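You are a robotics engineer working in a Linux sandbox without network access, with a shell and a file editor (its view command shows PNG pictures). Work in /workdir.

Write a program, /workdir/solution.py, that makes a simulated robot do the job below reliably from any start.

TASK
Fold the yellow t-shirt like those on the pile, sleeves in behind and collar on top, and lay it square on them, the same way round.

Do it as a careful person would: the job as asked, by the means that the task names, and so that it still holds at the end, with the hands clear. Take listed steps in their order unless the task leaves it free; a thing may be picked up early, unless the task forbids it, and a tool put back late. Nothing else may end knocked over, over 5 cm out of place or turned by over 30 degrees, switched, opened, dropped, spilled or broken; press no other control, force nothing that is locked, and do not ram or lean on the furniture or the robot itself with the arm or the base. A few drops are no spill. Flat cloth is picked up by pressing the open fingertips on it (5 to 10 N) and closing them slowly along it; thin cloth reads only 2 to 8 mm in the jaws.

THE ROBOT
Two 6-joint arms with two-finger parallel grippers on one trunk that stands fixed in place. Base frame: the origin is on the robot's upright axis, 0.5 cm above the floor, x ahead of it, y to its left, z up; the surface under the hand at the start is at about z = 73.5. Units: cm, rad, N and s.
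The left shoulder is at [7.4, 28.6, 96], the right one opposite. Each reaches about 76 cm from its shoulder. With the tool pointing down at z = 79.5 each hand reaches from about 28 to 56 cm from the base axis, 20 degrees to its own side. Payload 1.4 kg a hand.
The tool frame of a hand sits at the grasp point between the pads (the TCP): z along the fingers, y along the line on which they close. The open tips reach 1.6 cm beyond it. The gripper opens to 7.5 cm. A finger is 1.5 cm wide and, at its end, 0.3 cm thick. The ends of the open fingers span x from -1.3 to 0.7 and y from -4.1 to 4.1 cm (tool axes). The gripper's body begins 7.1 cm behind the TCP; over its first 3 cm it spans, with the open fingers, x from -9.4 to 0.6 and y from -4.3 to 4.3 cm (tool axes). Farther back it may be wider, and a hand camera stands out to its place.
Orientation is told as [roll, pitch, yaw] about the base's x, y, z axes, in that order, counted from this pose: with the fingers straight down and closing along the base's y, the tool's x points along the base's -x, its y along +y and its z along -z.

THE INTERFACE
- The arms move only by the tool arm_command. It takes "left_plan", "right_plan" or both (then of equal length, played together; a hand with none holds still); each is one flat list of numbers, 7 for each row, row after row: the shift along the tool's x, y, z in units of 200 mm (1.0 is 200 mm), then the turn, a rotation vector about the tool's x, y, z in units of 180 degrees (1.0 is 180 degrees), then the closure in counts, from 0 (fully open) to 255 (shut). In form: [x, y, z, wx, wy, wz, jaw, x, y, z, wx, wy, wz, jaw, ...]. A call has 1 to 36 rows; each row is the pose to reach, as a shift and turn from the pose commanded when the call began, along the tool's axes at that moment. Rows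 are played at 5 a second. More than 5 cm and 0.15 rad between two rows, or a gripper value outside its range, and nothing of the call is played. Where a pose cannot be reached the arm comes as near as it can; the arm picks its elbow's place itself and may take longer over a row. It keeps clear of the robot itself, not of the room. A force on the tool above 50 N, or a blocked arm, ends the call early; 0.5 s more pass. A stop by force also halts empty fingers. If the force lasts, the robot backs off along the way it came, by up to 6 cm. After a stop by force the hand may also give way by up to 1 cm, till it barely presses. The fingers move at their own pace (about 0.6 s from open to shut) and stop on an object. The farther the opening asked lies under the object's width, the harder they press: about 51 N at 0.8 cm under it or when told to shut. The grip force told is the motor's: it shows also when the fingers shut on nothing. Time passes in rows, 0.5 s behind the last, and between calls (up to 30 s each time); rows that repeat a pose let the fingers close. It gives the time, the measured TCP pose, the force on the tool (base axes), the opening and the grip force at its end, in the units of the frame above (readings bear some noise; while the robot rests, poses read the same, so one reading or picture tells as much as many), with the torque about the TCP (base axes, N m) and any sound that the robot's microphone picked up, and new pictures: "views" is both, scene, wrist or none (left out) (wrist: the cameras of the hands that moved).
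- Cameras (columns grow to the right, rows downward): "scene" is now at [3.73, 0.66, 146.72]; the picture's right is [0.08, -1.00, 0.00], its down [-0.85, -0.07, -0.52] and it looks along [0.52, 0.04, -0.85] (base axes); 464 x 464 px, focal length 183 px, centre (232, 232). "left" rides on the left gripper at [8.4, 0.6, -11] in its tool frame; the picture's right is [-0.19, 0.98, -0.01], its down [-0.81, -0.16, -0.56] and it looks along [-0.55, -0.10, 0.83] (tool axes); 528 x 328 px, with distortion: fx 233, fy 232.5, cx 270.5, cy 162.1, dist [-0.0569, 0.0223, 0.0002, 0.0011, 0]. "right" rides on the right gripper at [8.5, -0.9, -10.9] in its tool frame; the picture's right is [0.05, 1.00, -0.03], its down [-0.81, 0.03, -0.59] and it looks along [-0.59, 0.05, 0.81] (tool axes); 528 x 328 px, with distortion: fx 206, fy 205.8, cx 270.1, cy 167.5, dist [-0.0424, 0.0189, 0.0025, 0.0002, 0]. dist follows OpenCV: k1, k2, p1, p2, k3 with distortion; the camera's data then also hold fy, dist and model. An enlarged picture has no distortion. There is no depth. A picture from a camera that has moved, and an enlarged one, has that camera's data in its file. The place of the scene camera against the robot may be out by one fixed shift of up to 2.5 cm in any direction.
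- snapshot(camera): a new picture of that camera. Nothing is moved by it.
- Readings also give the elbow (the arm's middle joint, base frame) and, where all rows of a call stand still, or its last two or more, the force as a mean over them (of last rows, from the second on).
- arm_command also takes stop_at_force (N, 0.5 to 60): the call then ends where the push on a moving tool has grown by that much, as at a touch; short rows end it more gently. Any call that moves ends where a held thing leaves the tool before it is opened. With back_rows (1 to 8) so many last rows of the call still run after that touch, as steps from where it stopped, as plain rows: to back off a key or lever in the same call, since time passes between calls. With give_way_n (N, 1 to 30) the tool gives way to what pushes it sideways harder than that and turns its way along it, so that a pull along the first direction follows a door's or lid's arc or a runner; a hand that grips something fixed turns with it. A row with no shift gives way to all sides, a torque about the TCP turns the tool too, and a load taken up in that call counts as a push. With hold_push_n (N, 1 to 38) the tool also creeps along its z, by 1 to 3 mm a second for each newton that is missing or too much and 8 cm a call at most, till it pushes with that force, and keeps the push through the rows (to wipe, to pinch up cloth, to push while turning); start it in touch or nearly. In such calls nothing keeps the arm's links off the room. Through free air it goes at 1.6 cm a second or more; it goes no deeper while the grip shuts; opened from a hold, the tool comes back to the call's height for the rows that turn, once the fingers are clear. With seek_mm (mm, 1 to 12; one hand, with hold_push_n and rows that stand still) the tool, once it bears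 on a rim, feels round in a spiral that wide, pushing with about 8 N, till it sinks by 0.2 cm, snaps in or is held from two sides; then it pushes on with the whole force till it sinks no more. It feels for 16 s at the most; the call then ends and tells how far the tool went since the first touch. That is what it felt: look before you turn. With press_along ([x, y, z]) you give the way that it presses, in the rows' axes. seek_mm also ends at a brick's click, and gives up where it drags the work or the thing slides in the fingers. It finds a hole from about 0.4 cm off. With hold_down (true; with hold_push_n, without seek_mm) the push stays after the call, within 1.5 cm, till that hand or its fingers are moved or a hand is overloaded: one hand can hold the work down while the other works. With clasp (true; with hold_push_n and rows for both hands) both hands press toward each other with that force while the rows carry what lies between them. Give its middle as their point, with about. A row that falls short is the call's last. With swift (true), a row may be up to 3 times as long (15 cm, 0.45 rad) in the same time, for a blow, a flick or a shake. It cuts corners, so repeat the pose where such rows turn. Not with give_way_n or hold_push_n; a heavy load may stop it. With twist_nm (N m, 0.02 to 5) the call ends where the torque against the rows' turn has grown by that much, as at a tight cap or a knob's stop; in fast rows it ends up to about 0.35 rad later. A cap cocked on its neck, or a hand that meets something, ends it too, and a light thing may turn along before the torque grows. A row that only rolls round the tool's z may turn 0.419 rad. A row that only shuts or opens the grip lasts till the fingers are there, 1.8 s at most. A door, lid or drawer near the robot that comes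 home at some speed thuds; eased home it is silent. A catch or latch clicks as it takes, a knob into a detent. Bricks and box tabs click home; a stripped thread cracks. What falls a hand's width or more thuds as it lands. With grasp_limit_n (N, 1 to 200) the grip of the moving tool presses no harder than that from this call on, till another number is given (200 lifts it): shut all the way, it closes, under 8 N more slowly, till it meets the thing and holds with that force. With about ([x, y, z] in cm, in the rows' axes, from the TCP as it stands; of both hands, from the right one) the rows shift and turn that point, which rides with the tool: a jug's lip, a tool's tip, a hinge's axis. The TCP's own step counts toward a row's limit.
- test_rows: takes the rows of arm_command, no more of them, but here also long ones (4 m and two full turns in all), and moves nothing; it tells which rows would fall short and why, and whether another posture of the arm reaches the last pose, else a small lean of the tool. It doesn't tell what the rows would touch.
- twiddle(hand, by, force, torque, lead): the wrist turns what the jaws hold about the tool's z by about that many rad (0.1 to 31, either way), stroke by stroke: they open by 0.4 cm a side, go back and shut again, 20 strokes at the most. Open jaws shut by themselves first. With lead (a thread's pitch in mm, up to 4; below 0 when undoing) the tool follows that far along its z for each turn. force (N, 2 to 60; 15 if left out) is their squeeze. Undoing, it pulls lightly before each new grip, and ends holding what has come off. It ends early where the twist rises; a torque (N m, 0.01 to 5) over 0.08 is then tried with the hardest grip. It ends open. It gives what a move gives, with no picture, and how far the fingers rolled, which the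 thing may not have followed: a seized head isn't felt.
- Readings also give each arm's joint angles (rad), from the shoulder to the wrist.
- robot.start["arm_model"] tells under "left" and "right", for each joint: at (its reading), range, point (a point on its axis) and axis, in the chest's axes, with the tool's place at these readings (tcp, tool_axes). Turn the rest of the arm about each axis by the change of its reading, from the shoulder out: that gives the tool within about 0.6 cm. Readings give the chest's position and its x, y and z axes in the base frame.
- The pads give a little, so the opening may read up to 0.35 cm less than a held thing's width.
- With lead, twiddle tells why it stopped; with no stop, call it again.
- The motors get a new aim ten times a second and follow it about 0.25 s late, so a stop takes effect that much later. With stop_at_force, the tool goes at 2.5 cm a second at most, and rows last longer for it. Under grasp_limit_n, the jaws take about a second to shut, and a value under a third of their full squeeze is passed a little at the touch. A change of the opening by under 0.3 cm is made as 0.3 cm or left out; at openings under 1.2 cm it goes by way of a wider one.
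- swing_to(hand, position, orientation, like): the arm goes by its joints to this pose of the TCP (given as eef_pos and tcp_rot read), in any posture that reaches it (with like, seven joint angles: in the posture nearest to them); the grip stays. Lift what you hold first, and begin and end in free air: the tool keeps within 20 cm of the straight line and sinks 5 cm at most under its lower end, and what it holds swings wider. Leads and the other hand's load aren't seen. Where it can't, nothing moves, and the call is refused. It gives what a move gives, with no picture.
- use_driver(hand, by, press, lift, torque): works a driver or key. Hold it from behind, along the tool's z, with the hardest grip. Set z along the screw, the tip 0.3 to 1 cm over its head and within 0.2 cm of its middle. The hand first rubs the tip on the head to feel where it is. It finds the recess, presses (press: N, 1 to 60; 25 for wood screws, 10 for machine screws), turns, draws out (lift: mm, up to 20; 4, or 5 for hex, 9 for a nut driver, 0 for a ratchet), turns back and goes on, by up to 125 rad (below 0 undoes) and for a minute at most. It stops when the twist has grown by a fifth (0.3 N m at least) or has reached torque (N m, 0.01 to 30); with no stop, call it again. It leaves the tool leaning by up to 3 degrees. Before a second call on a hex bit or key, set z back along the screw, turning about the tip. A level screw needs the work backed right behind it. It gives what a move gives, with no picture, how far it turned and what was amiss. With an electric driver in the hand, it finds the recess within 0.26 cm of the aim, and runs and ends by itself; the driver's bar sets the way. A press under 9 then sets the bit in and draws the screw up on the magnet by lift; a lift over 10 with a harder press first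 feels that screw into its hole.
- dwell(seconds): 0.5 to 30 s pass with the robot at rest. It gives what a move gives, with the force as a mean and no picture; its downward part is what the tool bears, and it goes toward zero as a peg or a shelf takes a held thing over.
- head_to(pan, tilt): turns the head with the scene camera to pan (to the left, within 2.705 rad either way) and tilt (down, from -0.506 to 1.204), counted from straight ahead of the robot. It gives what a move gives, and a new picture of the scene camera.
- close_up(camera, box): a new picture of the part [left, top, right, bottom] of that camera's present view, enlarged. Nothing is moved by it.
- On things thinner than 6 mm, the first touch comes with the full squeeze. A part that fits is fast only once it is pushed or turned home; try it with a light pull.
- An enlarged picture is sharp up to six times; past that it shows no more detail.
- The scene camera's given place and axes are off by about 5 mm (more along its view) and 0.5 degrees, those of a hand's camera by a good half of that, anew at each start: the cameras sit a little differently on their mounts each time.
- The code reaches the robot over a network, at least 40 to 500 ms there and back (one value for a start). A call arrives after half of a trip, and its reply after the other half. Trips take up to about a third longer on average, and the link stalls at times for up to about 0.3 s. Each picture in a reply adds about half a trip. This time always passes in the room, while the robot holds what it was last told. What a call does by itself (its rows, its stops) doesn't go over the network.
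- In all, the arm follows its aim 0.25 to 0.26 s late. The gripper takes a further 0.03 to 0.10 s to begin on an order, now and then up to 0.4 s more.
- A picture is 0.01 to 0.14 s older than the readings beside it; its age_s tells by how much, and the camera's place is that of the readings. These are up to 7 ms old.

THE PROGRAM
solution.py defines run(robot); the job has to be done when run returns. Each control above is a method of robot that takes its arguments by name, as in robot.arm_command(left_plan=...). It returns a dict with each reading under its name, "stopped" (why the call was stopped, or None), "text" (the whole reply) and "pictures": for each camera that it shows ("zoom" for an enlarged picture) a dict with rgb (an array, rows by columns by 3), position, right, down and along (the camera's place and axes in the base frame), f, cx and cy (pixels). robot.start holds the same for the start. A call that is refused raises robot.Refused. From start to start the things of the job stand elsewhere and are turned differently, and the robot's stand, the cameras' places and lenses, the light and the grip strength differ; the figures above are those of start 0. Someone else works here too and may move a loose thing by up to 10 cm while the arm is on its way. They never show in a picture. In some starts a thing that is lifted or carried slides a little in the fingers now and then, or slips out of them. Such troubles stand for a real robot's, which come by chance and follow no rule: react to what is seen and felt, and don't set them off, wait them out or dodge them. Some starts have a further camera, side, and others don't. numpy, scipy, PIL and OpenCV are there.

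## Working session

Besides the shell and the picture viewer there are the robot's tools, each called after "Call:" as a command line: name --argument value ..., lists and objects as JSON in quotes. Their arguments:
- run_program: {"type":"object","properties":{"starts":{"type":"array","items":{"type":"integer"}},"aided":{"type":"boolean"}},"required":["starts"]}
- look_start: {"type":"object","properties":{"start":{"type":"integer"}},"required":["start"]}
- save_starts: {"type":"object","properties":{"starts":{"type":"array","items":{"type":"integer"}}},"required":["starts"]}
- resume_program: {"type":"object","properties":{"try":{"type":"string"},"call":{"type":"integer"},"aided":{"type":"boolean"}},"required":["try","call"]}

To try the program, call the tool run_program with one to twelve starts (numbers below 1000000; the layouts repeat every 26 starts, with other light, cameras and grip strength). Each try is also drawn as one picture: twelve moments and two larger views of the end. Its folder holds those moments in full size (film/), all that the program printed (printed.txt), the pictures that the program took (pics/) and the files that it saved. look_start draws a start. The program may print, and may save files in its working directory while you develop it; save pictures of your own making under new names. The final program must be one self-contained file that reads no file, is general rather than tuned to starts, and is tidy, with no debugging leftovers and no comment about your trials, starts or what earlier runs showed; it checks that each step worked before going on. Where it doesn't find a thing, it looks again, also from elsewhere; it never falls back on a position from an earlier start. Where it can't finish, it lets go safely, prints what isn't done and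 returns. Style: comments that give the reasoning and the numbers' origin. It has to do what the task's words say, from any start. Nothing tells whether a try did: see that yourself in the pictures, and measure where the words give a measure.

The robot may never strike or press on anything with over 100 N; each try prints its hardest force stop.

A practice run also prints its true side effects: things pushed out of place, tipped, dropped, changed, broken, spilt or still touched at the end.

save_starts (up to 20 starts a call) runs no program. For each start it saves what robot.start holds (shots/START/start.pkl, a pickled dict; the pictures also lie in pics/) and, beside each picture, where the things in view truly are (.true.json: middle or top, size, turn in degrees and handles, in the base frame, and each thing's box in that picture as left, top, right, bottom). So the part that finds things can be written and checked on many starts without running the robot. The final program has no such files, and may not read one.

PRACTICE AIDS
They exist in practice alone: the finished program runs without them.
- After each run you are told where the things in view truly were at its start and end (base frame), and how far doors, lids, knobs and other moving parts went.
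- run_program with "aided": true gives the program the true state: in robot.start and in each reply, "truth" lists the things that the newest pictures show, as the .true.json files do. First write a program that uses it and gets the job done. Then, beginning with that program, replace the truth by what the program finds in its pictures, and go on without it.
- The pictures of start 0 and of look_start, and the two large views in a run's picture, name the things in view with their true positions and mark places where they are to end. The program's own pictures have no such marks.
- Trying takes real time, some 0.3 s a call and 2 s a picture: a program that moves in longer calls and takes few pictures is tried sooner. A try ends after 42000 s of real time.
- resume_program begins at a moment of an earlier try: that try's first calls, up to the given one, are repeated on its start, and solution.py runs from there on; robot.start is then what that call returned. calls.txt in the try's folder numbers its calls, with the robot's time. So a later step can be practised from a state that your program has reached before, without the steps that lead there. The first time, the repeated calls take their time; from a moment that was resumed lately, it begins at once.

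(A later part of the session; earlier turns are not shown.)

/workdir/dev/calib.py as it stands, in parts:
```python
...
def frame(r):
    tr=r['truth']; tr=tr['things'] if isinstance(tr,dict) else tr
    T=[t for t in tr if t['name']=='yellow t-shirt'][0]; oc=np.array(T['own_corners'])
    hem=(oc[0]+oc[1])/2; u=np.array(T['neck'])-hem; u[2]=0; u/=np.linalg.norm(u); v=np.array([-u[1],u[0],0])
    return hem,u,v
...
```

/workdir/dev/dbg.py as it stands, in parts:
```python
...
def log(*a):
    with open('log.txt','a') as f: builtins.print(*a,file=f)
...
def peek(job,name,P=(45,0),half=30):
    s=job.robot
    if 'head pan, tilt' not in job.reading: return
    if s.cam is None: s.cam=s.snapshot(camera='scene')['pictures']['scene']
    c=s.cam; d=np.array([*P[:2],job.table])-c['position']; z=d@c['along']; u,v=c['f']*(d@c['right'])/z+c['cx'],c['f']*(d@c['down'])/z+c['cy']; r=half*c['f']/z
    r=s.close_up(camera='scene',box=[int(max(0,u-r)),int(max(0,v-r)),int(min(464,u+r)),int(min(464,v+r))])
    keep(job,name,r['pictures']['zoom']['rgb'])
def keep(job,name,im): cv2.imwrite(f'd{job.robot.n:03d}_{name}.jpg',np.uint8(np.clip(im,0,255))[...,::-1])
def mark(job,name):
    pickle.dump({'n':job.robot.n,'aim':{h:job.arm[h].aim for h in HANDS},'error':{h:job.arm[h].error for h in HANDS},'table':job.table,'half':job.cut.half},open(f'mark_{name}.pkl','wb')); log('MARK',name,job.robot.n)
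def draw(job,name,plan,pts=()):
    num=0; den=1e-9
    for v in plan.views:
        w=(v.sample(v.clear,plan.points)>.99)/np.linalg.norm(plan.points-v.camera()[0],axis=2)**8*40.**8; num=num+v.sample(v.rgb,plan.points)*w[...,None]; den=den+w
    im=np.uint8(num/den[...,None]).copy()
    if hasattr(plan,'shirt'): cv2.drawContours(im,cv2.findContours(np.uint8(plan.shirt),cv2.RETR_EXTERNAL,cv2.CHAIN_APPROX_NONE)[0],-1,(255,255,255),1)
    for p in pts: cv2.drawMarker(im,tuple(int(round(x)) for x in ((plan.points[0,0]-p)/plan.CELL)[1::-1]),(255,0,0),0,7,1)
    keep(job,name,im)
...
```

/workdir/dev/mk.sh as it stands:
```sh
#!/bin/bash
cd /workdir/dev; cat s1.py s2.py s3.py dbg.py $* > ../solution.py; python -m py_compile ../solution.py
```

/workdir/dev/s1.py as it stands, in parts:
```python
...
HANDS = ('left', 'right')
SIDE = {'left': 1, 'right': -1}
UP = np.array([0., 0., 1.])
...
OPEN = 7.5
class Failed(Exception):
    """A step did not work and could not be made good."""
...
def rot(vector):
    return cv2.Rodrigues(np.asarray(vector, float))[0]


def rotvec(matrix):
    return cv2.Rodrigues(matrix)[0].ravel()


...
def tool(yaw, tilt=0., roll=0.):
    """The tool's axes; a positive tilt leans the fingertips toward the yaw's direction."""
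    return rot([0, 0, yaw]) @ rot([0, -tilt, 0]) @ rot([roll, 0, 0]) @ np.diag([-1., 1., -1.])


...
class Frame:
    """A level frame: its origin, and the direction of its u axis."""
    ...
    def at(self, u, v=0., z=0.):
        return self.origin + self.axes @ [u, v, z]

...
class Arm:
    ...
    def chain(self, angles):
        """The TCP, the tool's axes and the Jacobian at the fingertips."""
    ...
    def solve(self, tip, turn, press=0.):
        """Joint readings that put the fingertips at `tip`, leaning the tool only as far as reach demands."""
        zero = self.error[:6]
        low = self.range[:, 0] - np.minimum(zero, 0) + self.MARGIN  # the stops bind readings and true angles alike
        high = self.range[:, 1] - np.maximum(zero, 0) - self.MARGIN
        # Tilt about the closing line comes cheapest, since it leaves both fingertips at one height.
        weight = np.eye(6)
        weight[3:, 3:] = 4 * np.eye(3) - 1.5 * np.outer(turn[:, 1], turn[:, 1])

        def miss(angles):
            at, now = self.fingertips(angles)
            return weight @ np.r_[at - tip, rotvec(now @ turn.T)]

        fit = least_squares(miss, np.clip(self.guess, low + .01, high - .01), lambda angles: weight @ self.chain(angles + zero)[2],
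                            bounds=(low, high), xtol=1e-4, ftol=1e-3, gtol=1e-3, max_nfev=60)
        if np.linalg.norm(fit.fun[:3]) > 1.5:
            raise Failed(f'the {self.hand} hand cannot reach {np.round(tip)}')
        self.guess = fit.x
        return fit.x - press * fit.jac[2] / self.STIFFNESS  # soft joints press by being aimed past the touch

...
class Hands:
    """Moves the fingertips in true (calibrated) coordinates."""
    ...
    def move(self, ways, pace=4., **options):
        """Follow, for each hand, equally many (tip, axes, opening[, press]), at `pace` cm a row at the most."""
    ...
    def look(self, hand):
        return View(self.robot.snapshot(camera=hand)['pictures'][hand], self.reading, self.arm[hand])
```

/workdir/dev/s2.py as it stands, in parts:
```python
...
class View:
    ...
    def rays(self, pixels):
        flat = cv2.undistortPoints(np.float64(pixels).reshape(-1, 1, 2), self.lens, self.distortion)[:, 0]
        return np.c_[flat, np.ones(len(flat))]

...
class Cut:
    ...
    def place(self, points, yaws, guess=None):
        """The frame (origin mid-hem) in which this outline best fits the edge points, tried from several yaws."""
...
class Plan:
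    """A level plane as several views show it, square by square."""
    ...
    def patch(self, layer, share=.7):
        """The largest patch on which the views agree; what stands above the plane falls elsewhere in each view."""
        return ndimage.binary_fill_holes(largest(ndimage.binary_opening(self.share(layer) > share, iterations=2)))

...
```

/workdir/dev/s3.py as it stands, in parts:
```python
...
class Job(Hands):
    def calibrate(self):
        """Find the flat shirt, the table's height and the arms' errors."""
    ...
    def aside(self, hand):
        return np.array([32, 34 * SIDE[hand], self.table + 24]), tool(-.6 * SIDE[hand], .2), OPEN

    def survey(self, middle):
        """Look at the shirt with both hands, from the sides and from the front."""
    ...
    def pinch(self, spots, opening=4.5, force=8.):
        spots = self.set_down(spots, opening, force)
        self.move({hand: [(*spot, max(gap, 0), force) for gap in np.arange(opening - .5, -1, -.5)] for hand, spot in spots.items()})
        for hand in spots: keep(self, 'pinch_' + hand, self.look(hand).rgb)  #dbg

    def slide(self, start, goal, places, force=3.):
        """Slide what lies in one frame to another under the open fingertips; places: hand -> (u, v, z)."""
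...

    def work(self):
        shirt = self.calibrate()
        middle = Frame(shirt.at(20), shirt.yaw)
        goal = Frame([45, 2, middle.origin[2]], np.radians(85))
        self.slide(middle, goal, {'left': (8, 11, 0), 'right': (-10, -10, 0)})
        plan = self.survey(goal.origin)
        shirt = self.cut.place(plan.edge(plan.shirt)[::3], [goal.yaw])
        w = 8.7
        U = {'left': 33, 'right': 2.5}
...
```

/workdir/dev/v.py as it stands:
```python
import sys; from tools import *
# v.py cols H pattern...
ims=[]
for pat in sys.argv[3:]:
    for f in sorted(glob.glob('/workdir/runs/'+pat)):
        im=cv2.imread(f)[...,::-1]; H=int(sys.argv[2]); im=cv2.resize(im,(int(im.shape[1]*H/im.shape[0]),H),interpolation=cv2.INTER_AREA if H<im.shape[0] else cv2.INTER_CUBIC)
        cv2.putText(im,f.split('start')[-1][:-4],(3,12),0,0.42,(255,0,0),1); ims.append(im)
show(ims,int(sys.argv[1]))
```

```bash
cd /workdir/dev; python - <<'EOF'
s=open('s1.py').read()
a=s.index("        # Tilt about the closing line"); b=s.index("\n        def miss")
s=s[:a]+"        weight = np.diag([1, 1, 1, 3, 3, 3])  # a lean of 1 rad weighs as much as a miss of 3 cm\n"+s[b:]
open('s1.py','w').write(s)
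s=open('s2.py').read()
s+='''class Block:
    """The rectangle of a folded garment: its frame (origin in the middle), length and width."""

    def __init__(self, plan, patch, yaw):
        points = plan.points[patch]
        if len(points) * plan.CELL ** 2 < 100:
            raise Failed('the garment is not in view')
        # Of the turns near the expected one, the right one makes the patch's profiles sharpest.
        def sharpness(turn):
            local = Frame(points.mean(0), turn).local(points[::3])
            return sum(np.square(np.histogram(local[:, i], np.arange(-40, 40, .47))[0], dtype=float).sum() for i in (0, 1))

        self.frame = Frame(points.mean(0), max(yaw + np.arange(-.6, .6, .013), key=sharpness))
        for _ in range(2):
            self.points = self.frame.local(points)
            sides = [self.border(1, sign) for sign in (-1, 1)]
            self.frame = Frame(self.frame.origin, self.frame.yaw + np.mean([np.polyfit(*side, 1)[0] for side in sides]))
        self.points = self.frame.local(points)
        ends = np.array([[np.median(self.border(axis, sign)[1]) for sign in (-1, 1)] for axis in (0, 1)])
        self.frame = Frame(self.frame.at(*ends.mean(1)), self.frame.yaw)
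        self.points = self.frame.local(points)
        self.length, self.width = ends[:, 1] - ends[:, 0] + plan.CELL

    def reach(self, axis, sign, across):
        """How far the patch goes along an axis (0: u, 1: v), one way, at a place on the other axis."""
        off = np.abs(self.points[:, 1 - axis] - across)
        return sign * (sign * self.points[off < off.min() + .3, axis]).max()

    def border(self, axis, sign):
        places = np.linspace(*np.percentile(self.points[:, 1 - axis], (10, 90)), 15)
        return places, np.array([self.reach(axis, sign, across) for across in places])


'''
open('s2.py','w').write(s)
s=open('s3.py').read()
s=s[:s.index("    def work(self):")]+'''    def look_at_pile(self):
        views = []
        self.move({'left': [self.aside('left')]}, 4.5)
        for x, y, yaw in ((36, -28, -1.3), (32, -42, -.2)):
            self.move({'right': [(np.array([x, y, self.table + 26]), tool(yaw, .2), OPEN)]}, 4.5)
            views.append(self.look('right'))
        plan = Plan(views, np.array([40, -40, self.table + 3]), 35)
        middle = plan.points[plan.patch(lambda view: view.teal, .4)].mean(0)
        out = np.arctan2(middle[1] + 30, middle[0] - 6)
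        views = []
        for yaw in out + np.array([-1.6, 0, 1.6]):
            self.move({'right': [(Frame(middle, yaw).at(-4, 0, 19), tool(yaw, -.1), OPEN)]}, 4.5)
            views.append(self.look('right'))
        draw(self, 'pile', Plan(views, middle, 18)); mark(self, 'pile')  #dbg

    def turn_over(self, shirt):
        middle = Frame(shirt.at(20), shirt.yaw)
        goal = Frame([45, 2, middle.origin[2]], np.radians(85))
        self.slide(middle, goal, {'left': (8, 11, 0), 'right': (-10, -10, 0)})
        plan = self.survey(goal.origin)
        shirt = self.cut.place(plan.edge(plan.shirt)[::3], [goal.yaw])
        w = 8.7
        U = {'left': 33, 'right': 2.5}
        spots = {'left': (shirt.at(U['left'], w), tool(shirt.yaw - np.pi, .2)), 'right': (shirt.at(U['right'], w), tool(shirt.yaw, .2))}
        draw(self, 'turned', plan, [s[0] for s in spots.values()]); mark(self, 'turned')  #dbg
        self.pinch(spots, *[(4.5, 8), (5.5, 8), (3.5, 8)][VAR % 3])
        lay = Frame([59, -18, self.table], np.pi / 2)

        def path(way, pace=2.2):
            self.move({hand: [(lay.at(U[hand], back, z), rot(lay.u * -lean) @ tool(lay.yaw - np.pi * (hand == 'left'), .2), gap)
                              for back, z, lean, gap in way] for hand in HANDS}, pace)
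        b = lay.local(spots['left'][0])[1]
        self.move({hand: [(p + UP * 3, R, 0)] for hand, (p, R) in spots.items()}, 2)
        path([(b - 5, 15, .2, 0), (b - 5, 26, .5, 0), (20, 38, .75, 0), (31, 38, .75, 0),
              (30, 34, .7, 0), (26, 30, .6, 0), (18, 20, .4, 0), (9, 9, .3, 0), (3, 3.5, .3, 0), (0, 1.5, .3, 0)])
        path([(0, 1.7, .3, 3), (-1, 4, .3, 3.5), (-1, 10, .3, 4)])
        plan = self.survey([45, 2])
        edge = plan.edge(plan.shirt)
        edge = edge[lay.local(edge)[:, 1] > 3]
        return plan, self.cut.place(edge[::3], [lay.yaw], Frame(lay.at(0, w, .3), lay.yaw))

    def fold_side(self, plan, shirt):
        local = shirt.local(plan.points[plan.shirt])
        sleeve = local[local[:, 0] > 24]
        out = sleeve @ [.3, 1, 0]
        tip = sleeve[out > out.max() - 2.5].mean(0)
        hem = local[np.abs(local[:, 0] - 2) < .5][:, 1].max()
        uv = {'left': tip[:2], 'right': (2, hem - 1.3)}
        R0 = {hand: tool(shirt.yaw - np.pi * (hand == 'left'), .2) for hand in HANDS}
        spots = {hand: (shirt.at(*uv[hand]), R0[hand]) for hand in HANDS}
        draw(self, 'laid', plan, [s[0] for s in spots.values()] + [shirt.at(*c) for c in self.cut.corners]); mark(self, 'laid')  #dbg
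        far = np.percentile(local[:, 1], 2)
        line = 8.9
        log('far', far, 'line', line, uv)
        self.pinch(spots, 4, 8)
        ways = {}
        for hand, (u, v) in uv.items():
            r = v - line
            ways[hand] = [(shirt.at(u, line + (r - 1.5 * np.sin(a)) * np.cos(a) + 1.5 * a / np.pi, (.7 * r - 1) * np.sin(a) + 1.5 * min(1, a)), rot(shirt.u * .1 * a) @ R0[hand], 0)
                          for a in np.linspace(0, np.pi, 9)[1:]]
        self.move(ways, 2)
        for hand in spots: keep(self, 'over_' + hand, self.look(hand).rgb)  #dbg
        self.move({hand: [(way[-1][0] - shirt.v * d + UP * z, way[-1][1], gap) for d, z, gap in ((1, .3, 2.5), (4.5, .6, 2.5), (4.5, 9, 3))] for hand, way in ways.items()}, 2)
        plan = self.survey([48, 2]); peek(self, 'stripz', (50, 0), 24)
        draw(self, 'strip', plan); mark(self, 'strip')  #dbg
        return Block(plan, plan.shirt, shirt.yaw)

    def fold_across(self, strip):
        log('strip', strip.length, strip.width)
        goal = Frame([45, 0, self.table + .4], np.pi + .08)
        self.slide(strip.frame, goal, {'left': (9, -4, .6), 'right': (-10, 4, .3)})
        plan = self.survey(goal.origin)
        strip = Block(plan, plan.shirt, np.pi)
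        f = strip.frame
        end = 1 if VAR % 2 == 0 else -1
        log('strip', strip.length, strip.width, f.origin, np.degrees(f.yaw))
        ways, spots = {}, {}
        for hand in HANDS:
            s = -SIDE[hand]
            v = strip.reach(1, s, end * (strip.length / 2 - 3.5)) - s * 1.5
            edge = strip.reach(0, end, v)
            u = edge - end * 1.3
            spots[hand] = f.at(u, v, .2), tool(f.yaw - np.pi, 0 if end > 0 else .5)
            to = -u + strip.reach(0, -1, v) + strip.length / 2
            high = [7, 11][VAR // 2 % 2]
            ways[hand] = [(f.at((u + to) / 2 + (u - to) / 2 * (1 - .15 * np.sin(a)) * np.cos(a), v - s * .7, (high - 2) * np.sin(a) ** .7 + 2 * min(1, a)),
                           tool(f.yaw - np.pi, .25 - .25 * end * np.cos(a)), 0) for a in np.linspace(0, np.pi, 11)[1:]]
        draw(self, 'strip2', plan, [s[0] for s in spots.values()]); mark(self, 'strip2')  #dbg
        self.pinch(spots, 4, 8)
        self.move({h: w[:6] for h, w in ways.items()}, 2)
        keep(self, 'mid_left', self.look('left').rgb)  #dbg
        self.move({h: w[6:] for h, w in ways.items()}, 2)
        keep(self, 'end_left', self.look('left').rgb)  #dbg
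        self.move({hand: [(way[-1][0] - f.u * end * d + UP * z, way[-1][1], gap) for d, z, gap in ((.3, .3, 2.5), (1, 2, 2.5), (1, 9, 3))] for hand, way in ways.items()}, 2)
        plan = self.survey(f.at(-end * 4)); peek(self, 'bundlez', f.at(-end * 10), 16)
        draw(self, 'bundle', plan); mark(self, 'bundle')  #dbg
        return Block(plan, plan.shirt, f.yaw + np.pi), end

    def carry(self, bundle, end):
        f = bundle.frame
        log('bundle', bundle.length, bundle.width, f.origin, np.degrees(f.yaw))
        spots, V = {}, {}
        for hand in HANDS:
            s = SIDE[hand]
            V[hand] = v = bundle.reach(1, s, -end * (bundle.length / 2 - 2.5)) - s * 1.5
            spots[hand] = f.at(bundle.reach(0, -end, v) + end * 1.3, v, .4), tool(f.yaw, .1)
        self.pinch(spots, 4.5, 8)
        g = Frame([28, 0, self.table], 0) if end > 0 else Frame([40, 0, self.table], 0)
        way = [(14, 6), (3, 5), (0, 2)] if end > 0 else [(0, 12), (-8, 23), (19, 23), (18, 18), (10, 10), (3, 4), (0, 2)]
        self.move({hand: [(p + UP * 3, R, 0)] for hand, (p, R) in spots.items()}, 2)
        for part in (way[:2], way[2:]):
            self.move({hand: [(g.at(u, V[hand] - SIDE[hand] * .5, z), tool(0, .2), 0) for u, z in part] for hand in HANDS}, 2)
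            keep(self, 'carry_left', self.look('left').rgb)  #dbg
        self.move({hand: [(g.at(u, V[hand], z), tool(0, .2), 3) for u, z in ((0, 2.3), (-1, 4), (-1, 10))] for hand in HANDS}, 2)
        plan = self.survey([44, 0]); peek(self, 'endz', g.at(9), 16)
        draw(self, 'end', plan); mark(self, 'end')  #dbg
        bundle = Block(plan, plan.shirt, 0); log('bundle', bundle.length, bundle.width)

    def work(self):
        shirt = self.calibrate()
        self.look_at_pile()
        self.carry(*self.fold_across(self.fold_side(*self.turn_over(shirt))))
'''
s=s.replace("for gap in np.arange(opening - .5, -1, -.5)]","for gap in (*np.arange(opening - .6, 1.2, -.6), 0)]").replace("max(gap, 0)","gap")
open('s3.py','w').write(s)
EOF
./mk.sh
```

```text
(no output)
```

Call:
run_program --starts '[0,1,2,3,4,5,6,7]' --aided true

```text
start 0: the program ran to its end; ended at 167 s after 98 calls; force stops 0; side effects: none; picture: runs/013_start0/film.png
truly, at the start (base frame, cm): yellow t-shirt middle [49.4, -4.1, 73.7], its own corners (two of the hem, then the upper outer ends) [[29.2, 11.4, 73.6], [28.6, -18.7, 73.7], [59.1, -27.3, 73.8], [60.0, 18.7, 73.8]], the middle of its top edge [67.4, -4.4, 73.6], 100% lying open; folded teal t-shirt middle [29.6, -41.2, 76.4]; folded pink t-shirt middle [29.0, -40.7, 74.4]
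truly, at the end (base frame, cm): yellow t-shirt middle [46.7, -2.4, 74.4], its own corners (two of the hem, then the upper outer ends) [[66.2, -3.9, 74.7], [64.3, -8.7, 75.5], [41.3, 0.6, 75.5], [38.3, -5.6, 75.7]], the middle of its top edge [29.4, -3.0, 73.6], 42% lying open; soap flakes packet middle [83.7, 17.7, 84.5], turned -134.0 degrees; folded pink t-shirt middle [29.0, -40.7, 74.4]; folded teal t-shirt middle [29.6, -41.2, 76.4]
EXC Failed('a move ended early: a pose was out of reach')

start 1: the program ran to its end; ended at 196 s after 106 calls; force stops 0; side effects: none; picture: runs/013_start1/film.png
truly, at the start (base frame, cm): yellow t-shirt middle [45.6, -3.5, 73.3], its own corners (two of the hem, then the upper outer ends) [[27.1, 13.9, 73.3], [23.5, -16.0, 73.3], [52.9, -27.6, 73.4], [58.4, 18.1, 73.4]], the middle of its top edge [63.5, -5.7, 73.3], 100% lying open; folded teal t-shirt middle [36.0, -47.8, 76.0]; folded pink t-shirt middle [35.7, -47.0, 74.0]
truly, at the end (base frame, cm): yellow t-shirt middle [44.1, -1.8, 74.0], its own corners (two of the hem, then the upper outer ends) [[64.3, -1.5, 74.5], [63.4, -3.8, 74.7], [37.0, 2.3, 76.0], [35.0, -4.1, 75.2]], the middle of its top edge [26.4, -2.6, 73.3], 42% lying open; soap flakes packet middle [82.8, 19.6, 84.1], turned -109.0 degrees; starch packet middle [79.9, 38.5, 82.1], turned -121.0 degrees
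EXC Failed('a move ended early: a pose was out of reach')

start 2: the program ran to its end; ended at 111 s after 76 calls; force stops 0; side effects: none; picture: runs/013_start2/film.png
truly, at the start (base frame, cm): yellow t-shirt middle [47.0, -2.8, 74.0], its own corners (two of the hem, then the upper outer ends) [[29.4, 15.5, 73.9], [24.3, -14.2, 74.0], [53.1, -27.2, 74.0], [60.8, 18.2, 74.0]], the middle of its top edge [64.8, -5.8, 73.9], 100% lying open; folded teal t-shirt middle [36.2, -37.6, 76.7]; folded pink t-shirt middle [36.0, -36.8, 74.7]
truly, at the end (base frame, cm): yellow t-shirt middle [43.6, 13.2, 74.9], its own corners (two of the hem, then the upper outer ends) [[28.5, 18.3, 74.9], [33.9, 5.9, 73.9], [34.6, 19.3, 73.8], [44.6, 16.4, 74.5]], the middle of its top edge [55.1, 22.6, 73.9], 47% lying open; folded teal t-shirt middle [36.2, -37.6, 76.7]; folded pink t-shirt middle [36.0, -36.8, 74.7]
EXC ValueError('zero-size array to reduction operation maximum which has no identity')

start 3: the program ran to its end; ended at 154 s after 111 calls; force stops 0; side effects: apple tee is still touched; picture: runs/013_start3/film.png
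truly, at the start (base frame, cm): yellow t-shirt middle [46.9, 0.1, 74.3], its own corners (two of the hem, then the upper outer ends) [[25.7, 14.1, 74.2], [27.3, -16.0, 74.3], [58.2, -22.3, 74.4], [55.8, 23.6, 74.4]], the middle of its top edge [64.9, 1.1, 74.2], 100% lying open; table bell middle [30.4, 43.4, 79.0], turned 31.0 degrees; folded teal t-shirt middle [33.7, -35.5, 77.0]; folded pink t-shirt middle [33.0, -36.0, 75.0]
truly, at the end (base frame, cm): yellow t-shirt middle [45.0, -1.2, 74.9], its own corners (two of the hem, then the upper outer ends) [[63.8, -3.0, 76.2], [63.2, -7.2, 76.1], [37.3, 2.7, 76.5], [34.0, -4.4, 76.1]], the middle of its top edge [27.7, 0.1, 74.2], 40% lying open; soap flakes packet middle [80.2, 31.8, 85.1], turned -55.0 degrees; folded teal t-shirt middle [33.7, -35.5, 77.0]; folded pink t-shirt middle [33.0, -36.0, 75.0]
EXC Failed('a move ended early: a pose was out of reach')

start 4: the program ran to its end; ended at 179 s after 105 calls; force stops 0; side effects: none; picture: runs/013_start4/film.png
truly, at the start (base frame, cm): yellow t-shirt middle [48.4, 12.2, 74.0], its own corners (two of the hem, then the upper outer ends) [[27.3, 26.4, 74.0], [28.6, -3.7, 74.0], [59.5, -10.3, 74.1], [57.5, 35.7, 74.1]], the middle of its top edge [66.4, 13.0, 73.9], 100% lying open; descaler canister middle [40.7, 55.7, 79.8], turned -74.0 degrees; folded teal t-shirt middle [40.4, -29.0, 76.7]; folded pink t-shirt middle [39.5, -29.1, 74.7]
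truly, at the end (base frame, cm): yellow t-shirt middle [43.8, -0.6, 74.5], its own corners (two of the hem, then the upper outer ends) [[63.5, -3.0, 74.6], [62.5, -5.0, 75.8], [36.6, 4.2, 75.9], [33.3, -4.0, 75.6]], the middle of its top edge [26.5, -0.1, 73.9], 42% lying open; folded teal t-shirt middle [40.4, -29.0, 76.7]; folded pink t-shirt middle [39.5, -29.1, 74.7]
EXC Failed('a move ended early: stopped in row 4 (left hand): the arm was blocked (arm near the other arm); the commanded pose is now the measured one')

start 5: the program ran to its end; ended at 190 s after 111 calls; force stops 0; side effects: apple tee is still touched; picture: runs/013_start5/film.png
truly, at the start (base frame, cm): yellow t-shirt middle [43.2, 2.6, 74.0], its own corners (two of the hem, then the upper outer ends) [[24.4, 19.8, 74.0], [21.2, -10.1, 74.0], [50.7, -21.4, 74.1], [55.7, 24.4, 74.1]], the middle of its top edge [61.1, 0.6, 74.0], 100% lying open; folded teal t-shirt middle [33.1, -34.7, 76.7]; folded pink t-shirt middle [32.5, -34.2, 74.7]; table bell middle [32.7, 43.9, 78.7], turned -160.0 degrees
truly, at the end (base frame, cm): yellow t-shirt middle [44.0, -2.3, 74.8], its own corners (two of the hem, then the upper outer ends) [[63.0, 0.3, 74.3], [60.7, -6.6, 75.6], [40.7, 2.5, 77.0], [37.0, -4.0, 76.7]], the middle of its top edge [26.1, -3.0, 74.0], 40% lying open; soap flakes packet middle [75.9, 33.7, 84.8], turned -93.0 degrees; folded teal t-shirt middle [33.1, -34.7, 76.7]; folded pink t-shirt middle [32.5, -34.2, 74.7]
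EXC Failed('a move ended early: a pose was out of reach')

start 6: the program ran to its end; ended at 137 s after 105 calls; force stops 0; side effects: none; picture: runs/013_start6/film.png
truly, at the start (base frame, cm): yellow t-shirt middle [40.0, 2.7, 75.0], its own corners (two of the hem, then the upper outer ends) [[17.9, 15.2, 75.0], [21.5, -14.7, 75.0], [52.8, -19.0, 75.1], [47.3, 26.7, 75.1]], the middle of its top edge [57.9, 4.8, 74.9], 100% lying open; folded teal t-shirt middle [33.0, -38.6, 77.7]; folded pink t-shirt middle [32.4, -38.1, 75.7]
truly, at the end (base frame, cm): yellow t-shirt middle [44.9, 0.2, 75.5], its own corners (two of the hem, then the upper outer ends) [[64.6, -1.8, 75.6], [63.4, -2.5, 76.2], [38.0, 3.9, 77.2], [34.4, -3.7, 76.7]], the middle of its top edge [27.2, 1.3, 74.9], 45% lying open; folded teal t-shirt middle [33.0, -38.6, 77.7]; folded pink t-shirt middle [32.4, -38.1, 75.7]
EXC Failed('a move ended early: a pose was out of reach')

start 7: the program ran to its end; ended at 156 s after 99 calls; force stops 0; side effects: none; picture: runs/013_start7/film.png
truly, at the start (base frame, cm): yellow t-shirt middle [44.9, 2.2, 74.8], its own corners (two of the hem, then the upper outer ends) [[20.3, 8.4, 74.8], [31.6, -19.5, 74.8], [63.0, -15.4, 74.9], [45.7, 27.3, 74.9]], the middle of its top edge [61.7, 8.9, 74.7], 100% lying open; folded teal t-shirt middle [44.0, -40.1, 77.5]; folded pink t-shirt middle [43.3, -40.6, 75.5]
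truly, at the end (base frame, cm): yellow t-shirt middle [44.0, -0.4, 75.5], its own corners (two of the hem, then the upper outer ends) [[63.4, -1.4, 76.1], [63.1, -3.3, 76.4], [37.9, 2.5, 76.9], [33.2, -3.9, 76.6]], the middle of its top edge [26.2, -0.1, 74.7], 44% lying open; bluing bottle middle [85.4, -7.3, 81.6], turned 110.0 degrees; folded teal t-shirt middle [44.0, -40.1, 77.5]; folded pink t-shirt middle [43.3, -40.6, 75.5]
EXC Failed('a move ended early: a pose was out of reach')
```

```bash
cd /workdir/dev; for s in 0 1 2 3 4 5 6 7; do echo "== $s"; grep -h "/pinch" ../runs/013_start$s/log.txt | grep -oE " o[0-9.]+" | tr -d '\n'; echo; grep -E "out of reach|stopped in" ../runs/013_start$s/log.txt | head -1| cut -c1-400; done; python v.py 8 220 '013_start*/d*turned.jpg' '013_start*/d*laid.jpg' '013_start2/film/11*' '013_start*/d*stripz.jpg' '013_start2/film/10*' '013_start*/d*strip2.jpg'
```

```text
== 0
 o0.53 o0.59 o0.35 o0.24
98 fold_across/slide [656s t=166.6]  |l [35.5  3.5  6.9] lean6 lev1 F[ 1.3 -2.5 -0.6] o7.45 |r [55.1 -3.7  9. ] lean15 lev-7 F[-2.7 -1.7 -1.2] o7.46 ['left hand out of reach, approached as far as the arm can: row 3 (row 3: the arm would meet the other arm; short by 2.4 cm and 0.0 rad)']
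== 1
 o0.48 o0.44 o0.36 o0.53
106 pinch/set_down [680s t=195.9]  |l [64.   2.5  6.5] lean37 lev-4 F[-0.6 -0.6  0.6] o4.0 |r [63.5 -7.6  7.5] lean30 lev1 F[2.2 0.3 0.8] o4.03 ['right hand out of reach, approached as far as the arm can: row 1 (row 1: the arm would meet the other arm; short by 0.9 cm and 0.0 rad)']
== 2
 o0.29 o0.0
== 3
 o0.45 o0.45 o0.32 o0.35 o0.32 o0.56
111 work/fold_across [651s t=153.7]  |l [63.6  0.2  1.2] lean34 lev-3 F[ 2.2 -3.   4.3] o0.32 |r [62.5 -8.7  1.3] lean28 lev1 F[-0.8  0.8  1.8] o0.32 ['left hand out of reach, approached as far as the arm can: row 2 (row 2: the arm would meet the other arm; short by 3.3 cm and 0.035 rad)', 'right hand out of reach, approached as far as the arm can: row 2 (row 2: the arm would meet the other arm; s
== 4
 o0.37 o0.38 o0.34 o0.3
105 pinch/set_down [772s t=179.1] stopped in row 4 (left hand): the arm was blocked (arm near the other arm); the commanded pose is now the measured one |l [31.5 10.4 17.5] lean5 lev-0 F[-0.1  0.2 -1.2] o4.72 |r [ 31.  -10.   17.5] lean5 lev0 F[-0.2 -0.2 -0.6] o4.7 ['stops so far: 1', 'stopped in row 4 (left hand): the arm was blocked (arm near the other arm); the commanded pose is now the measure
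== 5
 o0.29 o0.22 o0.27 o0.18 o0.34 o0.24
111 work/fold_across [620s t=190.0]  |l [63.6  3.   1.2] lean31 lev-1 F[ 1.4 -1.9  1.9] o0.34 |r [62.2 -8.3  1.8] lean27 lev1 F[ 2.6  1.9 -0.8] o0.24 ['left hand out of reach, approached as far as the arm can: row 2 (row 2: the arm would meet the other arm; short by 2.9 cm and 0.035 rad)', 'right hand out of reach, approached as far as the arm can: row 2 (row 2: the arm would meet the other arm; s
== 6
 o0.34 o0.31 o0.31 o0.34
105 pinch/set_down [519s t=136.6]  |l [30.8  9.6 14.9] lean5 lev-0 F[ 0.7 -0.1  1.7] o5.38 |r [30.6 -7.8 15.8] lean5 lev1 F[0.8 0.6 2.3] o5.4 ['left hand out of reach, approached as far as the arm can: row 3 (row 3: the arm would meet the other arm; short by 1.2 cm and 0.017 rad)', 'right hand out of reach, approached as far as the arm can: row 3 (row 3: the arm would meet the other arm; short by 
== 7
 o0.47 o0.37 o0.54 o0.33
99 fold_across/survey [629s t=156.2]  |l [36.8  4.6 11.2] lean5 lev1 F[-2.1  0.6 -0.4] o7.48 |r [53.9 -4.7 10.6] lean15 lev-8 F[2.8 2.3 0. ] o7.5 ['left hand out of reach, approached as far as the arm can: row 2 (row 2: the arm would meet the other arm; short by 0.3 cm and 0.035 rad)']
```

View /workdir/dev/v.png

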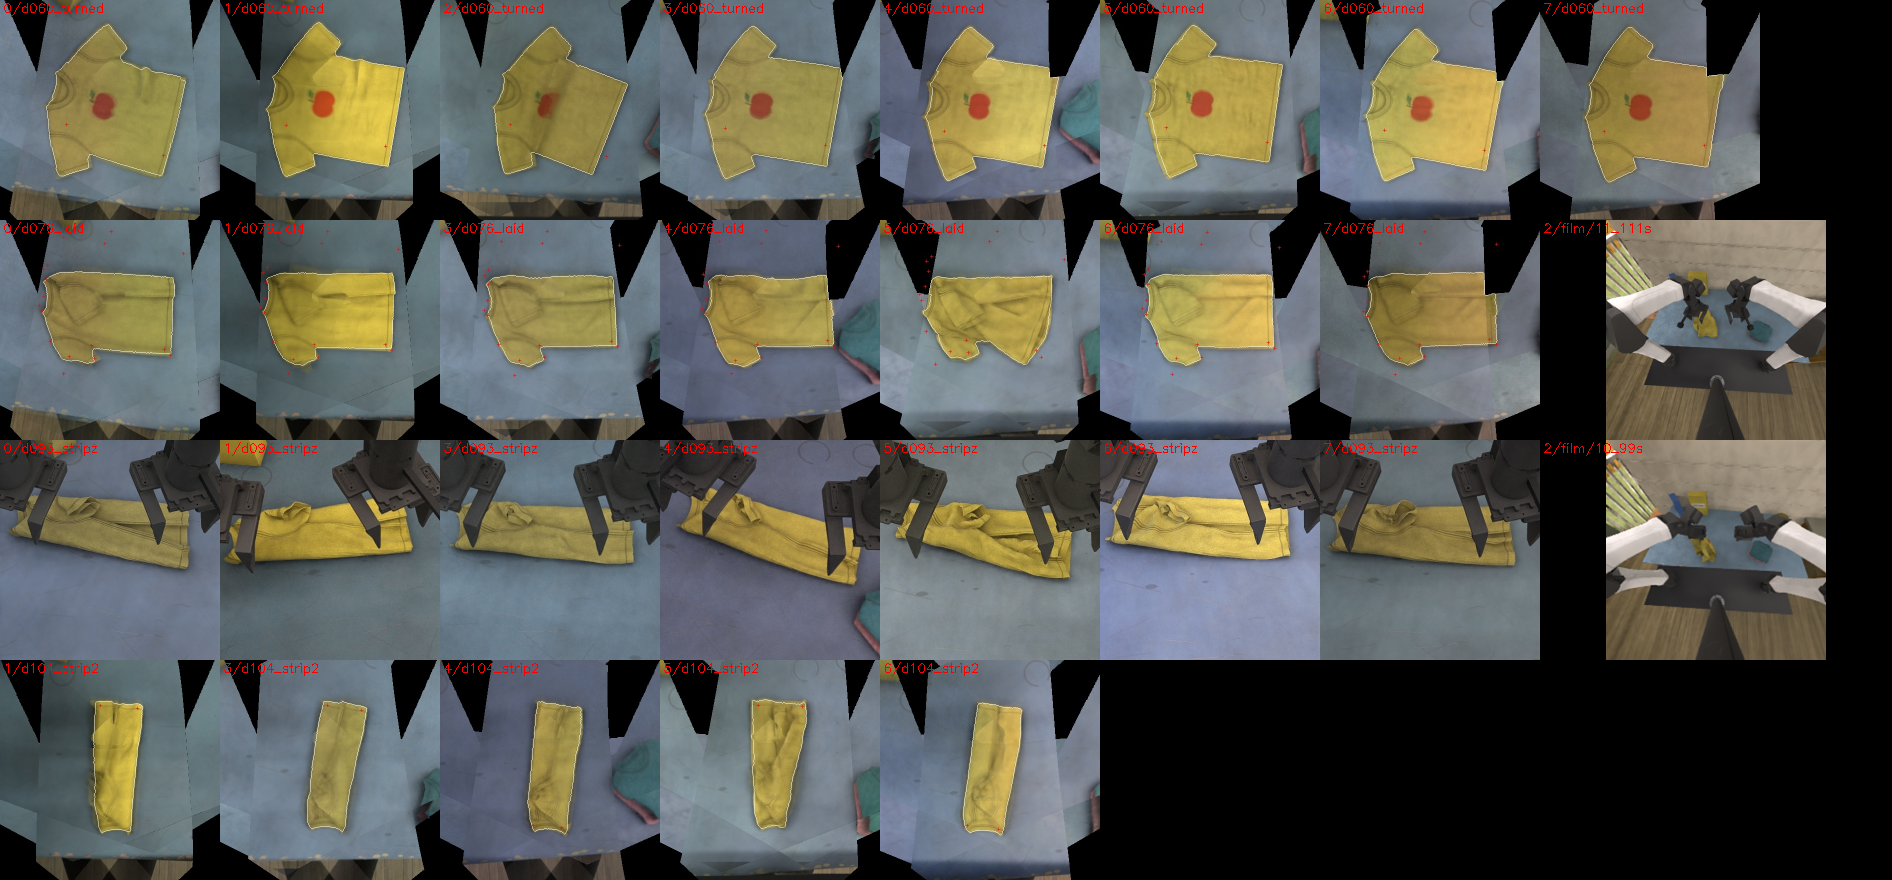

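```bash
cd /workdir/dev; for s in 1 2 3 5; do echo "== $s"; grep -hE "^(52|53|63|64) |^far|^strip" ../runs/013_start$s/log.txt | cut -c1-190; done; python v.py 4 260 '013_start[2356]/d066*.jpg' '013_start[0356]/d*over_left.jpg' '013_start2/pics/05[69]*.png' '013_start3/pics/07[25]*.png'
```

```text
== 1
52 slide/set_down [69s t=82.8]  |l [54.6  6.9  0.9] lean10 lev3 F[-0.2  0.4  2.2] o7.5 |r [ 34.3 -12.1   0.3] lean6 lev-0 F[1.  0.3 0.6] o7.5 
53 turn_over/slide [126s t=87.1]  |l [36.1 11.2  0.7] lean8 lev-0 F[2.1 1.1 7.4] o7.5 |r [53.7 -9.5  0.2] lean5 lev0 F[-1.4 -1.6  1.3] o7.5 
63 pinch/set_down [159s t=105.1]  |l [40.2 15.3  0.6] lean11 lev-0 F[-1.4  0.4  8.1] o5.53 |r [ 33.6 -14.9   0.3] lean11 lev0 F[-0.1  0.1  9.7] o5.41 
64 turn_over/pinch [244s t=112.7]  |l [40.2 15.4  0.6] lean11 lev-0 F[-0.5 -0.4 10.5] o0.48 |r [ 33.7 -15.    0.3] lean11 lev0 F[0.8 0.3 8.5] o0.44 
far -6.238793906056535 line 8.9 {'left': array([29.3, 20. ]), 'right': (2, np.float64(13.595177803529975))}
strip 38.051751275349694 13.667305919190268
strip 38.335108342463016 12.935415508357323 [46.1 -1.4 73.3] 177.28616881861984
== 2
52 slide/set_down [62s t=68.5]  |l [58.   6.2  1.7] lean16 lev8 F[-2.7  1.3  6.2] o7.49 |r [ 36.1 -11.7   0.2] lean6 lev-1 F[-0.3 -0.3  0.2] o7.49 
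53 turn_over/slide [112s t=72.7]  |l [36.  11.2  0.7] lean8 lev-0 F[ 3.7 -0.6  5. ] o7.49 |r [53.5 -9.4 -0.4] lean5 lev1 F[-4.2 -2.   1. ] o7.49 
63 pinch/set_down [143s t=87.4]  |l [40.4 14.1  0.7] lean11 lev-0 F[-2.9  0.5  8.4] o3.53 |r [ 30.1 -15.5  -0.2] lean10 lev1 F[0.5 0.6 3.3] o3.53 
64 turn_over/pinch [167s t=89.5]  |l [40.5 14.1  0.7] lean11 lev0 F[-1.   0.8 10.3] o0.29 |r [ 30.3 -15.5  -0.2] lean10 lev1 F[0.4 0.8 1.8] o0.0 
== 3
52 slide/set_down [56s t=60.9]  |l [53.7 11.7  0.2] lean6 lev-0 F[-1.1 -0.4  2.1] o7.49 |r [ 37.2 -10.4   0.7] lean6 lev0 F[ 1.6 -0.3  5.2] o7.49 
53 turn_over/slide [111s t=64.9]  |l [35.5 11.1  0.2] lean7 lev-0 F[2.4 0.  4.1] o7.49 |r [53.9 -9.1  0.7] lean7 lev-1 F[-3.6 -0.8  3.6] o7.49 
63 pinch/set_down [137s t=77.9]  |l [39.  15.9  0.1] lean11 lev-1 F[-1.4 -0.5  7.2] o4.48 |r [ 34.5 -14.7   0.8] lean11 lev-0 F[ 0.  -0.3 10.2] o4.51 
64 turn_over/pinch [230s t=85.4]  |l [39.1 15.8  0.1] lean11 lev-0 F[-0.1  1.   7.6] o0.45 |r [ 34.4 -14.6   0.8] lean11 lev-0 F[-0.8 -0.9 10. ] o0.45 
far -4.963863282398929 line 8.9 {'left': array([29.3, 19.9]), 'right': (2, np.float64(13.69954617479363))}
strip 37.725975601626615 13.534611737722285
strip 37.79474029737846 12.903283214000973 [46.6 -1.1 73.8] 170.4456651954421
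== 5
52 slide/set_down [70s t=81.5]  |l [53.3 13.1  0.6] lean6 lev0 F[-1.5  0.1  4.9] o7.5 |r [33.4 -6.2  0.6] lean6 lev0 F[1.1 0.3 6.4] o7.5 
53 turn_over/slide [132s t=85.9]  |l [35.9 11.1  0.6] lean7 lev-0 F[1.8 0.8 7.1] o7.5 |r [53.5 -9.1  0.9] lean5 lev-0 F[0.1 0.5 3.1] o7.5 
63 pinch/set_down [167s t=102.9]  |l [39.5 15.3  0.5] lean11 lev-0 F[1.1 0.  8.8] o3.5 |r [ 35.4 -15.1   0.7] lean11 lev-0 F[ 0.1  0.1 11.6] o3.5 
64 turn_over/pinch [201s t=105.5]  |l [39.5 15.2  0.5] lean11 lev0 F[ 0.  -0.5 11.2] o0.29 |r [ 35.4 -15.2   0.7] lean11 lev-0 F[-0.3  0.4 11.6] o0.22 
far -6.643614930533167 line 8.9 {'left': array([27. , 19.7]), 'right': (2, np.float64(13.485855432860625))}
strip 36.70451758230592 13.831493310136391
strip 37.42348615027092 13.324349678076658 [46.9 -1.4 73.4] 174.51913090410508
```

View /workdir/dev/v.png

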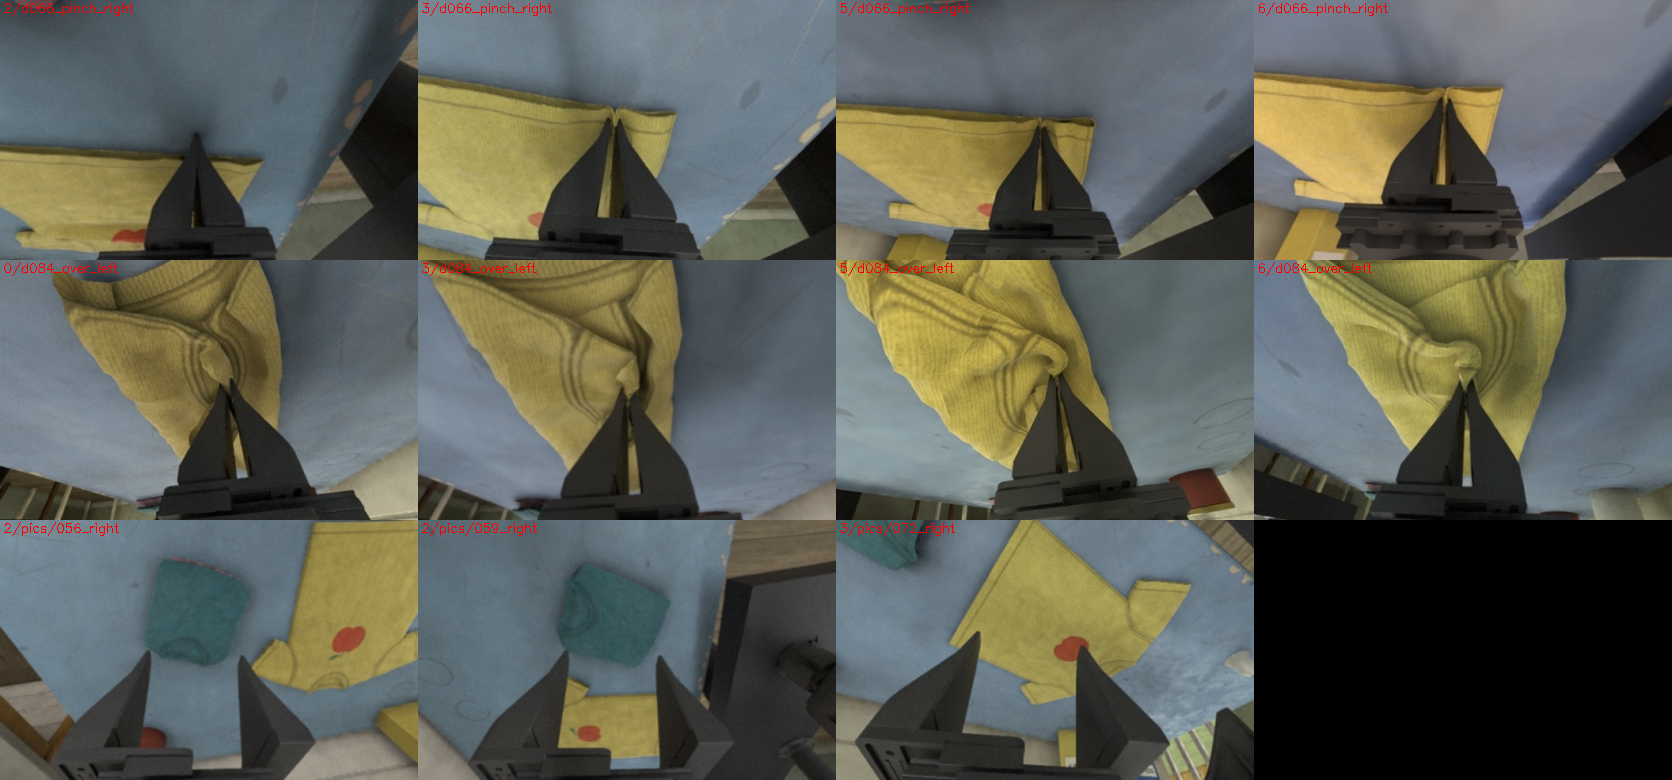

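```bash
cd /workdir/dev; cat > x1.py <<'EOF'
import re
def run(robot):
    H=Hands(robot)
    def test(poses):
        plans={}
        for h in poses:
            a=H.arm[h]; o,A,_=a.aim; fl=[]
            for tip,R in poses[h]:
                p,R,_=a.chain(a.solve(np.array(tip,float),R)); fl+=[*(p-o)@A/20,*rotvec(A.T@R)/np.pi,150]
            plans[h+'_plan']=[float(x) for x in fl]
        return robot.test_rows(**plans)['text']
    H.move({h:[(np.array([40,20*SIDE[h],85.]),tool(0,.1),3)] for h in HANDS})
    first=True
    for x in (24,27,32,45,54,62):
        for yaw,tilt,roll in [(0,0,0),(0,0,-.15),(0,0,-.3),(0,.5,0),(-.5,.5,0),(-.8,.3,0),(-.8,.5,0),(-1.2,.5,0),(-1.57,.3,0),(-1.57,.5,0),(-2.1,.5,0),(.4,0,0),(.7,-.3,0),(1,-.5,0)]:
            ys=np.arange(14,2.9,-.5)
            try: t=test({h:[([x,y*SIDE[h],75],tool(yaw*SIDE[h],tilt,roll*SIDE[h])) for y in ys] for h in HANDS})
            except Exception as e: log(x,yaw,tilt,roll,repr(e)); continue
            if first: log(t); first=False
            m=re.search(r'row (\d+): ([^;]*)',t)
            log(x,yaw,tilt,roll,(ys[int(m.group(1))-1],m.group(2)) if m else t[:80])
EOF
./mk.sh x1.py
```

```text
(no output)
```

Call:
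run_program --starts '[3]' --aided true

```text
start 3: the program ran to its end; ended at 12 s after 85 calls; force stops 0; side effects: none; picture: runs/014_start3/film.png
truly, at the start (base frame, cm): yellow t-shirt middle [46.9, 0.1, 74.3], its own corners (two of the hem, then the upper outer ends) [[25.7, 14.1, 74.2], [27.3, -16.0, 74.3], [58.2, -22.3, 74.4], [55.8, 23.6, 74.4]], the middle of its top edge [64.9, 1.1, 74.2], 100% lying open; table bell middle [30.4, 43.4, 79.0], turned 31.0 degrees; folded teal t-shirt middle [33.7, -35.5, 77.0]; folded pink t-shirt middle [33.0, -36.0, 75.0]
truly, at the end (base frame, cm): yellow t-shirt middle [46.9, 0.1, 74.3], its own corners (two of the hem, then the upper outer ends) [[25.7, 14.1, 74.2], [27.3, -16.0, 74.3], [58.2, -22.3, 74.4], [55.8, 23.6, 74.4]], the middle of its top edge [64.9, 1.1, 74.2], 100% lying open; folded teal t-shirt middle [33.7, -35.5, 77.0]; folded pink t-shirt middle [33.0, -36.0, 75.0]; table bell middle [30.4, 43.4, 79.0], turned 31.0 degrees; soap flakes packet middle [80.2, 31.8, 85.1], turned -55.0 degrees
```

```bash
cd /workdir/dev; head -c 700 ../runs/014_start3/log.txt; echo; grep -E "^[0-9]{2} " ../runs/014_start3/log.txt | sed 's/(np.float64(//; s/the arm would meet //; s/[)\x27,]//g' | cut -c1-50 | paste - - -; python v.py 8 220 '013_start*/d*pile.jpg'
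```

```text
every row is in reach
24 0 0 0 every row is in reach
24 0 0 -0.15 every row is in reach
24 0 0 -0.3 every row is in reach
24 0 0.5 0 (np.float64(14.0), "the arm would meet the robot's body")
24 -0.5 0.5 0 (np.float64(14.0), "the arm would meet the robot's body")
24 -0.8 0.3 0 (np.float64(14.0), "the arm would meet the robot's body")
24 -0.8 0.5 0 (np.float64(14.0), "the arm would meet the robot's body")
24 -1.2 0.5 0 every row is in reach
24 -1.57 0.3 0 every row is in reach
24 -1.57 0.5 0 every row is in reach
24 -2.1 0.5 0 (np.float64(4.0), 'the arm would meet the other arm')
24 0.4 0 0 every row is in reach
24 0.7 -0.3 0 every row is in reach
24 1 -0.5 0 every row is in reach
27 0 0 0 eve
24 0 0 0 every row is in reach	24 0 0 -0.15 every row is in reach	24 0 0 -0.3 every row is in reach
24 0 0.5 0 14.0 "the robots body"	24 -0.5 0.5 0 14.0 "the robots body"	24 -0.8 0.3 0 14.0 "the robots body"
24 -0.8 0.5 0 14.0 "the robots body"	24 -1.2 0.5 0 every row is in reach	24 -1.57 0.3 0 every row is in reach
24 -1.57 0.5 0 every row is in reach	24 -2.1 0.5 0 4.0 the other arm	24 0.4 0 0 every row is in reach
24 0.7 -0.3 0 every row is in reach	24 1 -0.5 0 every row is in reach	27 0 0 0 every row is in reach
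27 0 0 -0.15 every row is in reach	27 0 0 -0.3 every row is in reach	27 0 0.5 0 14.0 "the robots body"
27 -0.5 0.5 0 14.0 "the robots body"	27 -0.8 0.3 0 every row is in reach	27 -0.8 0.5 0 13.5 "the robots body"
27 -1.2 0.5 0 every row is in reach	27 -1.57 0.3 0 every row is in reach	27 -1.57 0.5 0 3.0 the other arm
27 -2.1 0.5 0 every row is in reach	27 0.4 0 0 6.5 the other arm	27 0.7 -0.3 0 every row is in reach
27 1 -0.5 0 every row is in reach	32 0 0 0 every row is in reach	32 0 0 -0.15 every row is in reach
32 0 0 -0.3 every row is in reach	32 0 0.5 0 14.0 "the robots body"	32 -0.5 0.5 0 5.5 the other arm
32 -0.8 0.3 0 every row is in reach	32 -0.8 0.5 0 every row is in reach	32 -1.2 0.5 0 3.0 the other arm
32 -1.57 0.3 0 6.5 the other arm	32 -1.57 0.5 0 every row is in reach	32 -2.1 0.5 0 every row is in reach
32 0.4 0 0 every row is in reach	32 0.7 -0.3 0 every row is in reach	32 1 -0.5 0 every row is in reach
45 0 0 0 every row is in reach	45 0 0 -0.15 4.0 the other arm	45 0 0 -0.3 every row is in reach
45 0 0.5 0 7.0 the other arm	45 -0.5 0.5 0 every row is in reach	45 -0.8 0.3 0 every row is in reach
45 -0.8 0.5 0 every row is in reach	45 -1.2 0.5 0 every row is in reach	45 -1.57 0.3 0 5.5 the other arm
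45 -1.57 0.5 0 every row is in reach	45 -2.1 0.5 0 every row is in reach	45 0.4 0 0 every row is in reach
45 0.7 -0.3 0 every row is in reach	45 1 -0.5 0 every row is in reach	54 0 0 0 5.0 the other arm
54 0 0 -0.15 every row is in reach	54 0 0 -0.3 every row is in reach	54 0 0.5 0 6.5 the other arm
54 -0.5 0.5 0 every row is in reach	54 -0.8 0.3 0 every row is in reach	54 -0.8 0.5 0 every row is in reach
54 -1.2 0.5 0 every row is in reach	54 -1.57 0.3 0 5.0 the other arm	54 -1.57 0.5 0 every row is in reach
54 -2.1 0.5 0 every row is in reach	54 0.4 0 0 3.5 the other arm	54 0.7 -0.3 0 every row is in reach
54 1 -0.5 0 every row is in reach	62 0 0 0 every row is in reach	62 0 0 -0.15 every row is in reach
62 0 0 -0.3 every row is in reach	62 0 0.5 0 6.0 the other arm	62 -0.5 0.5 0 3.5 the other arm
62 -0.8 0.3 0 every row is in reach	62 -0.8 0.5 0 every row is in reach	62 -1.2 0.5 0 every row is in reach
62 -1.57 0.3 0 every row is in reach	62 -1.57 0.5 0 every row is in reach	62 -2.1 0.5 0 every row is in reach
62 0.4 0 0 every row is in reach	62 0.7 -0.3 0 every row is in reach	62 1 -0.5 0 every row is in reach
```

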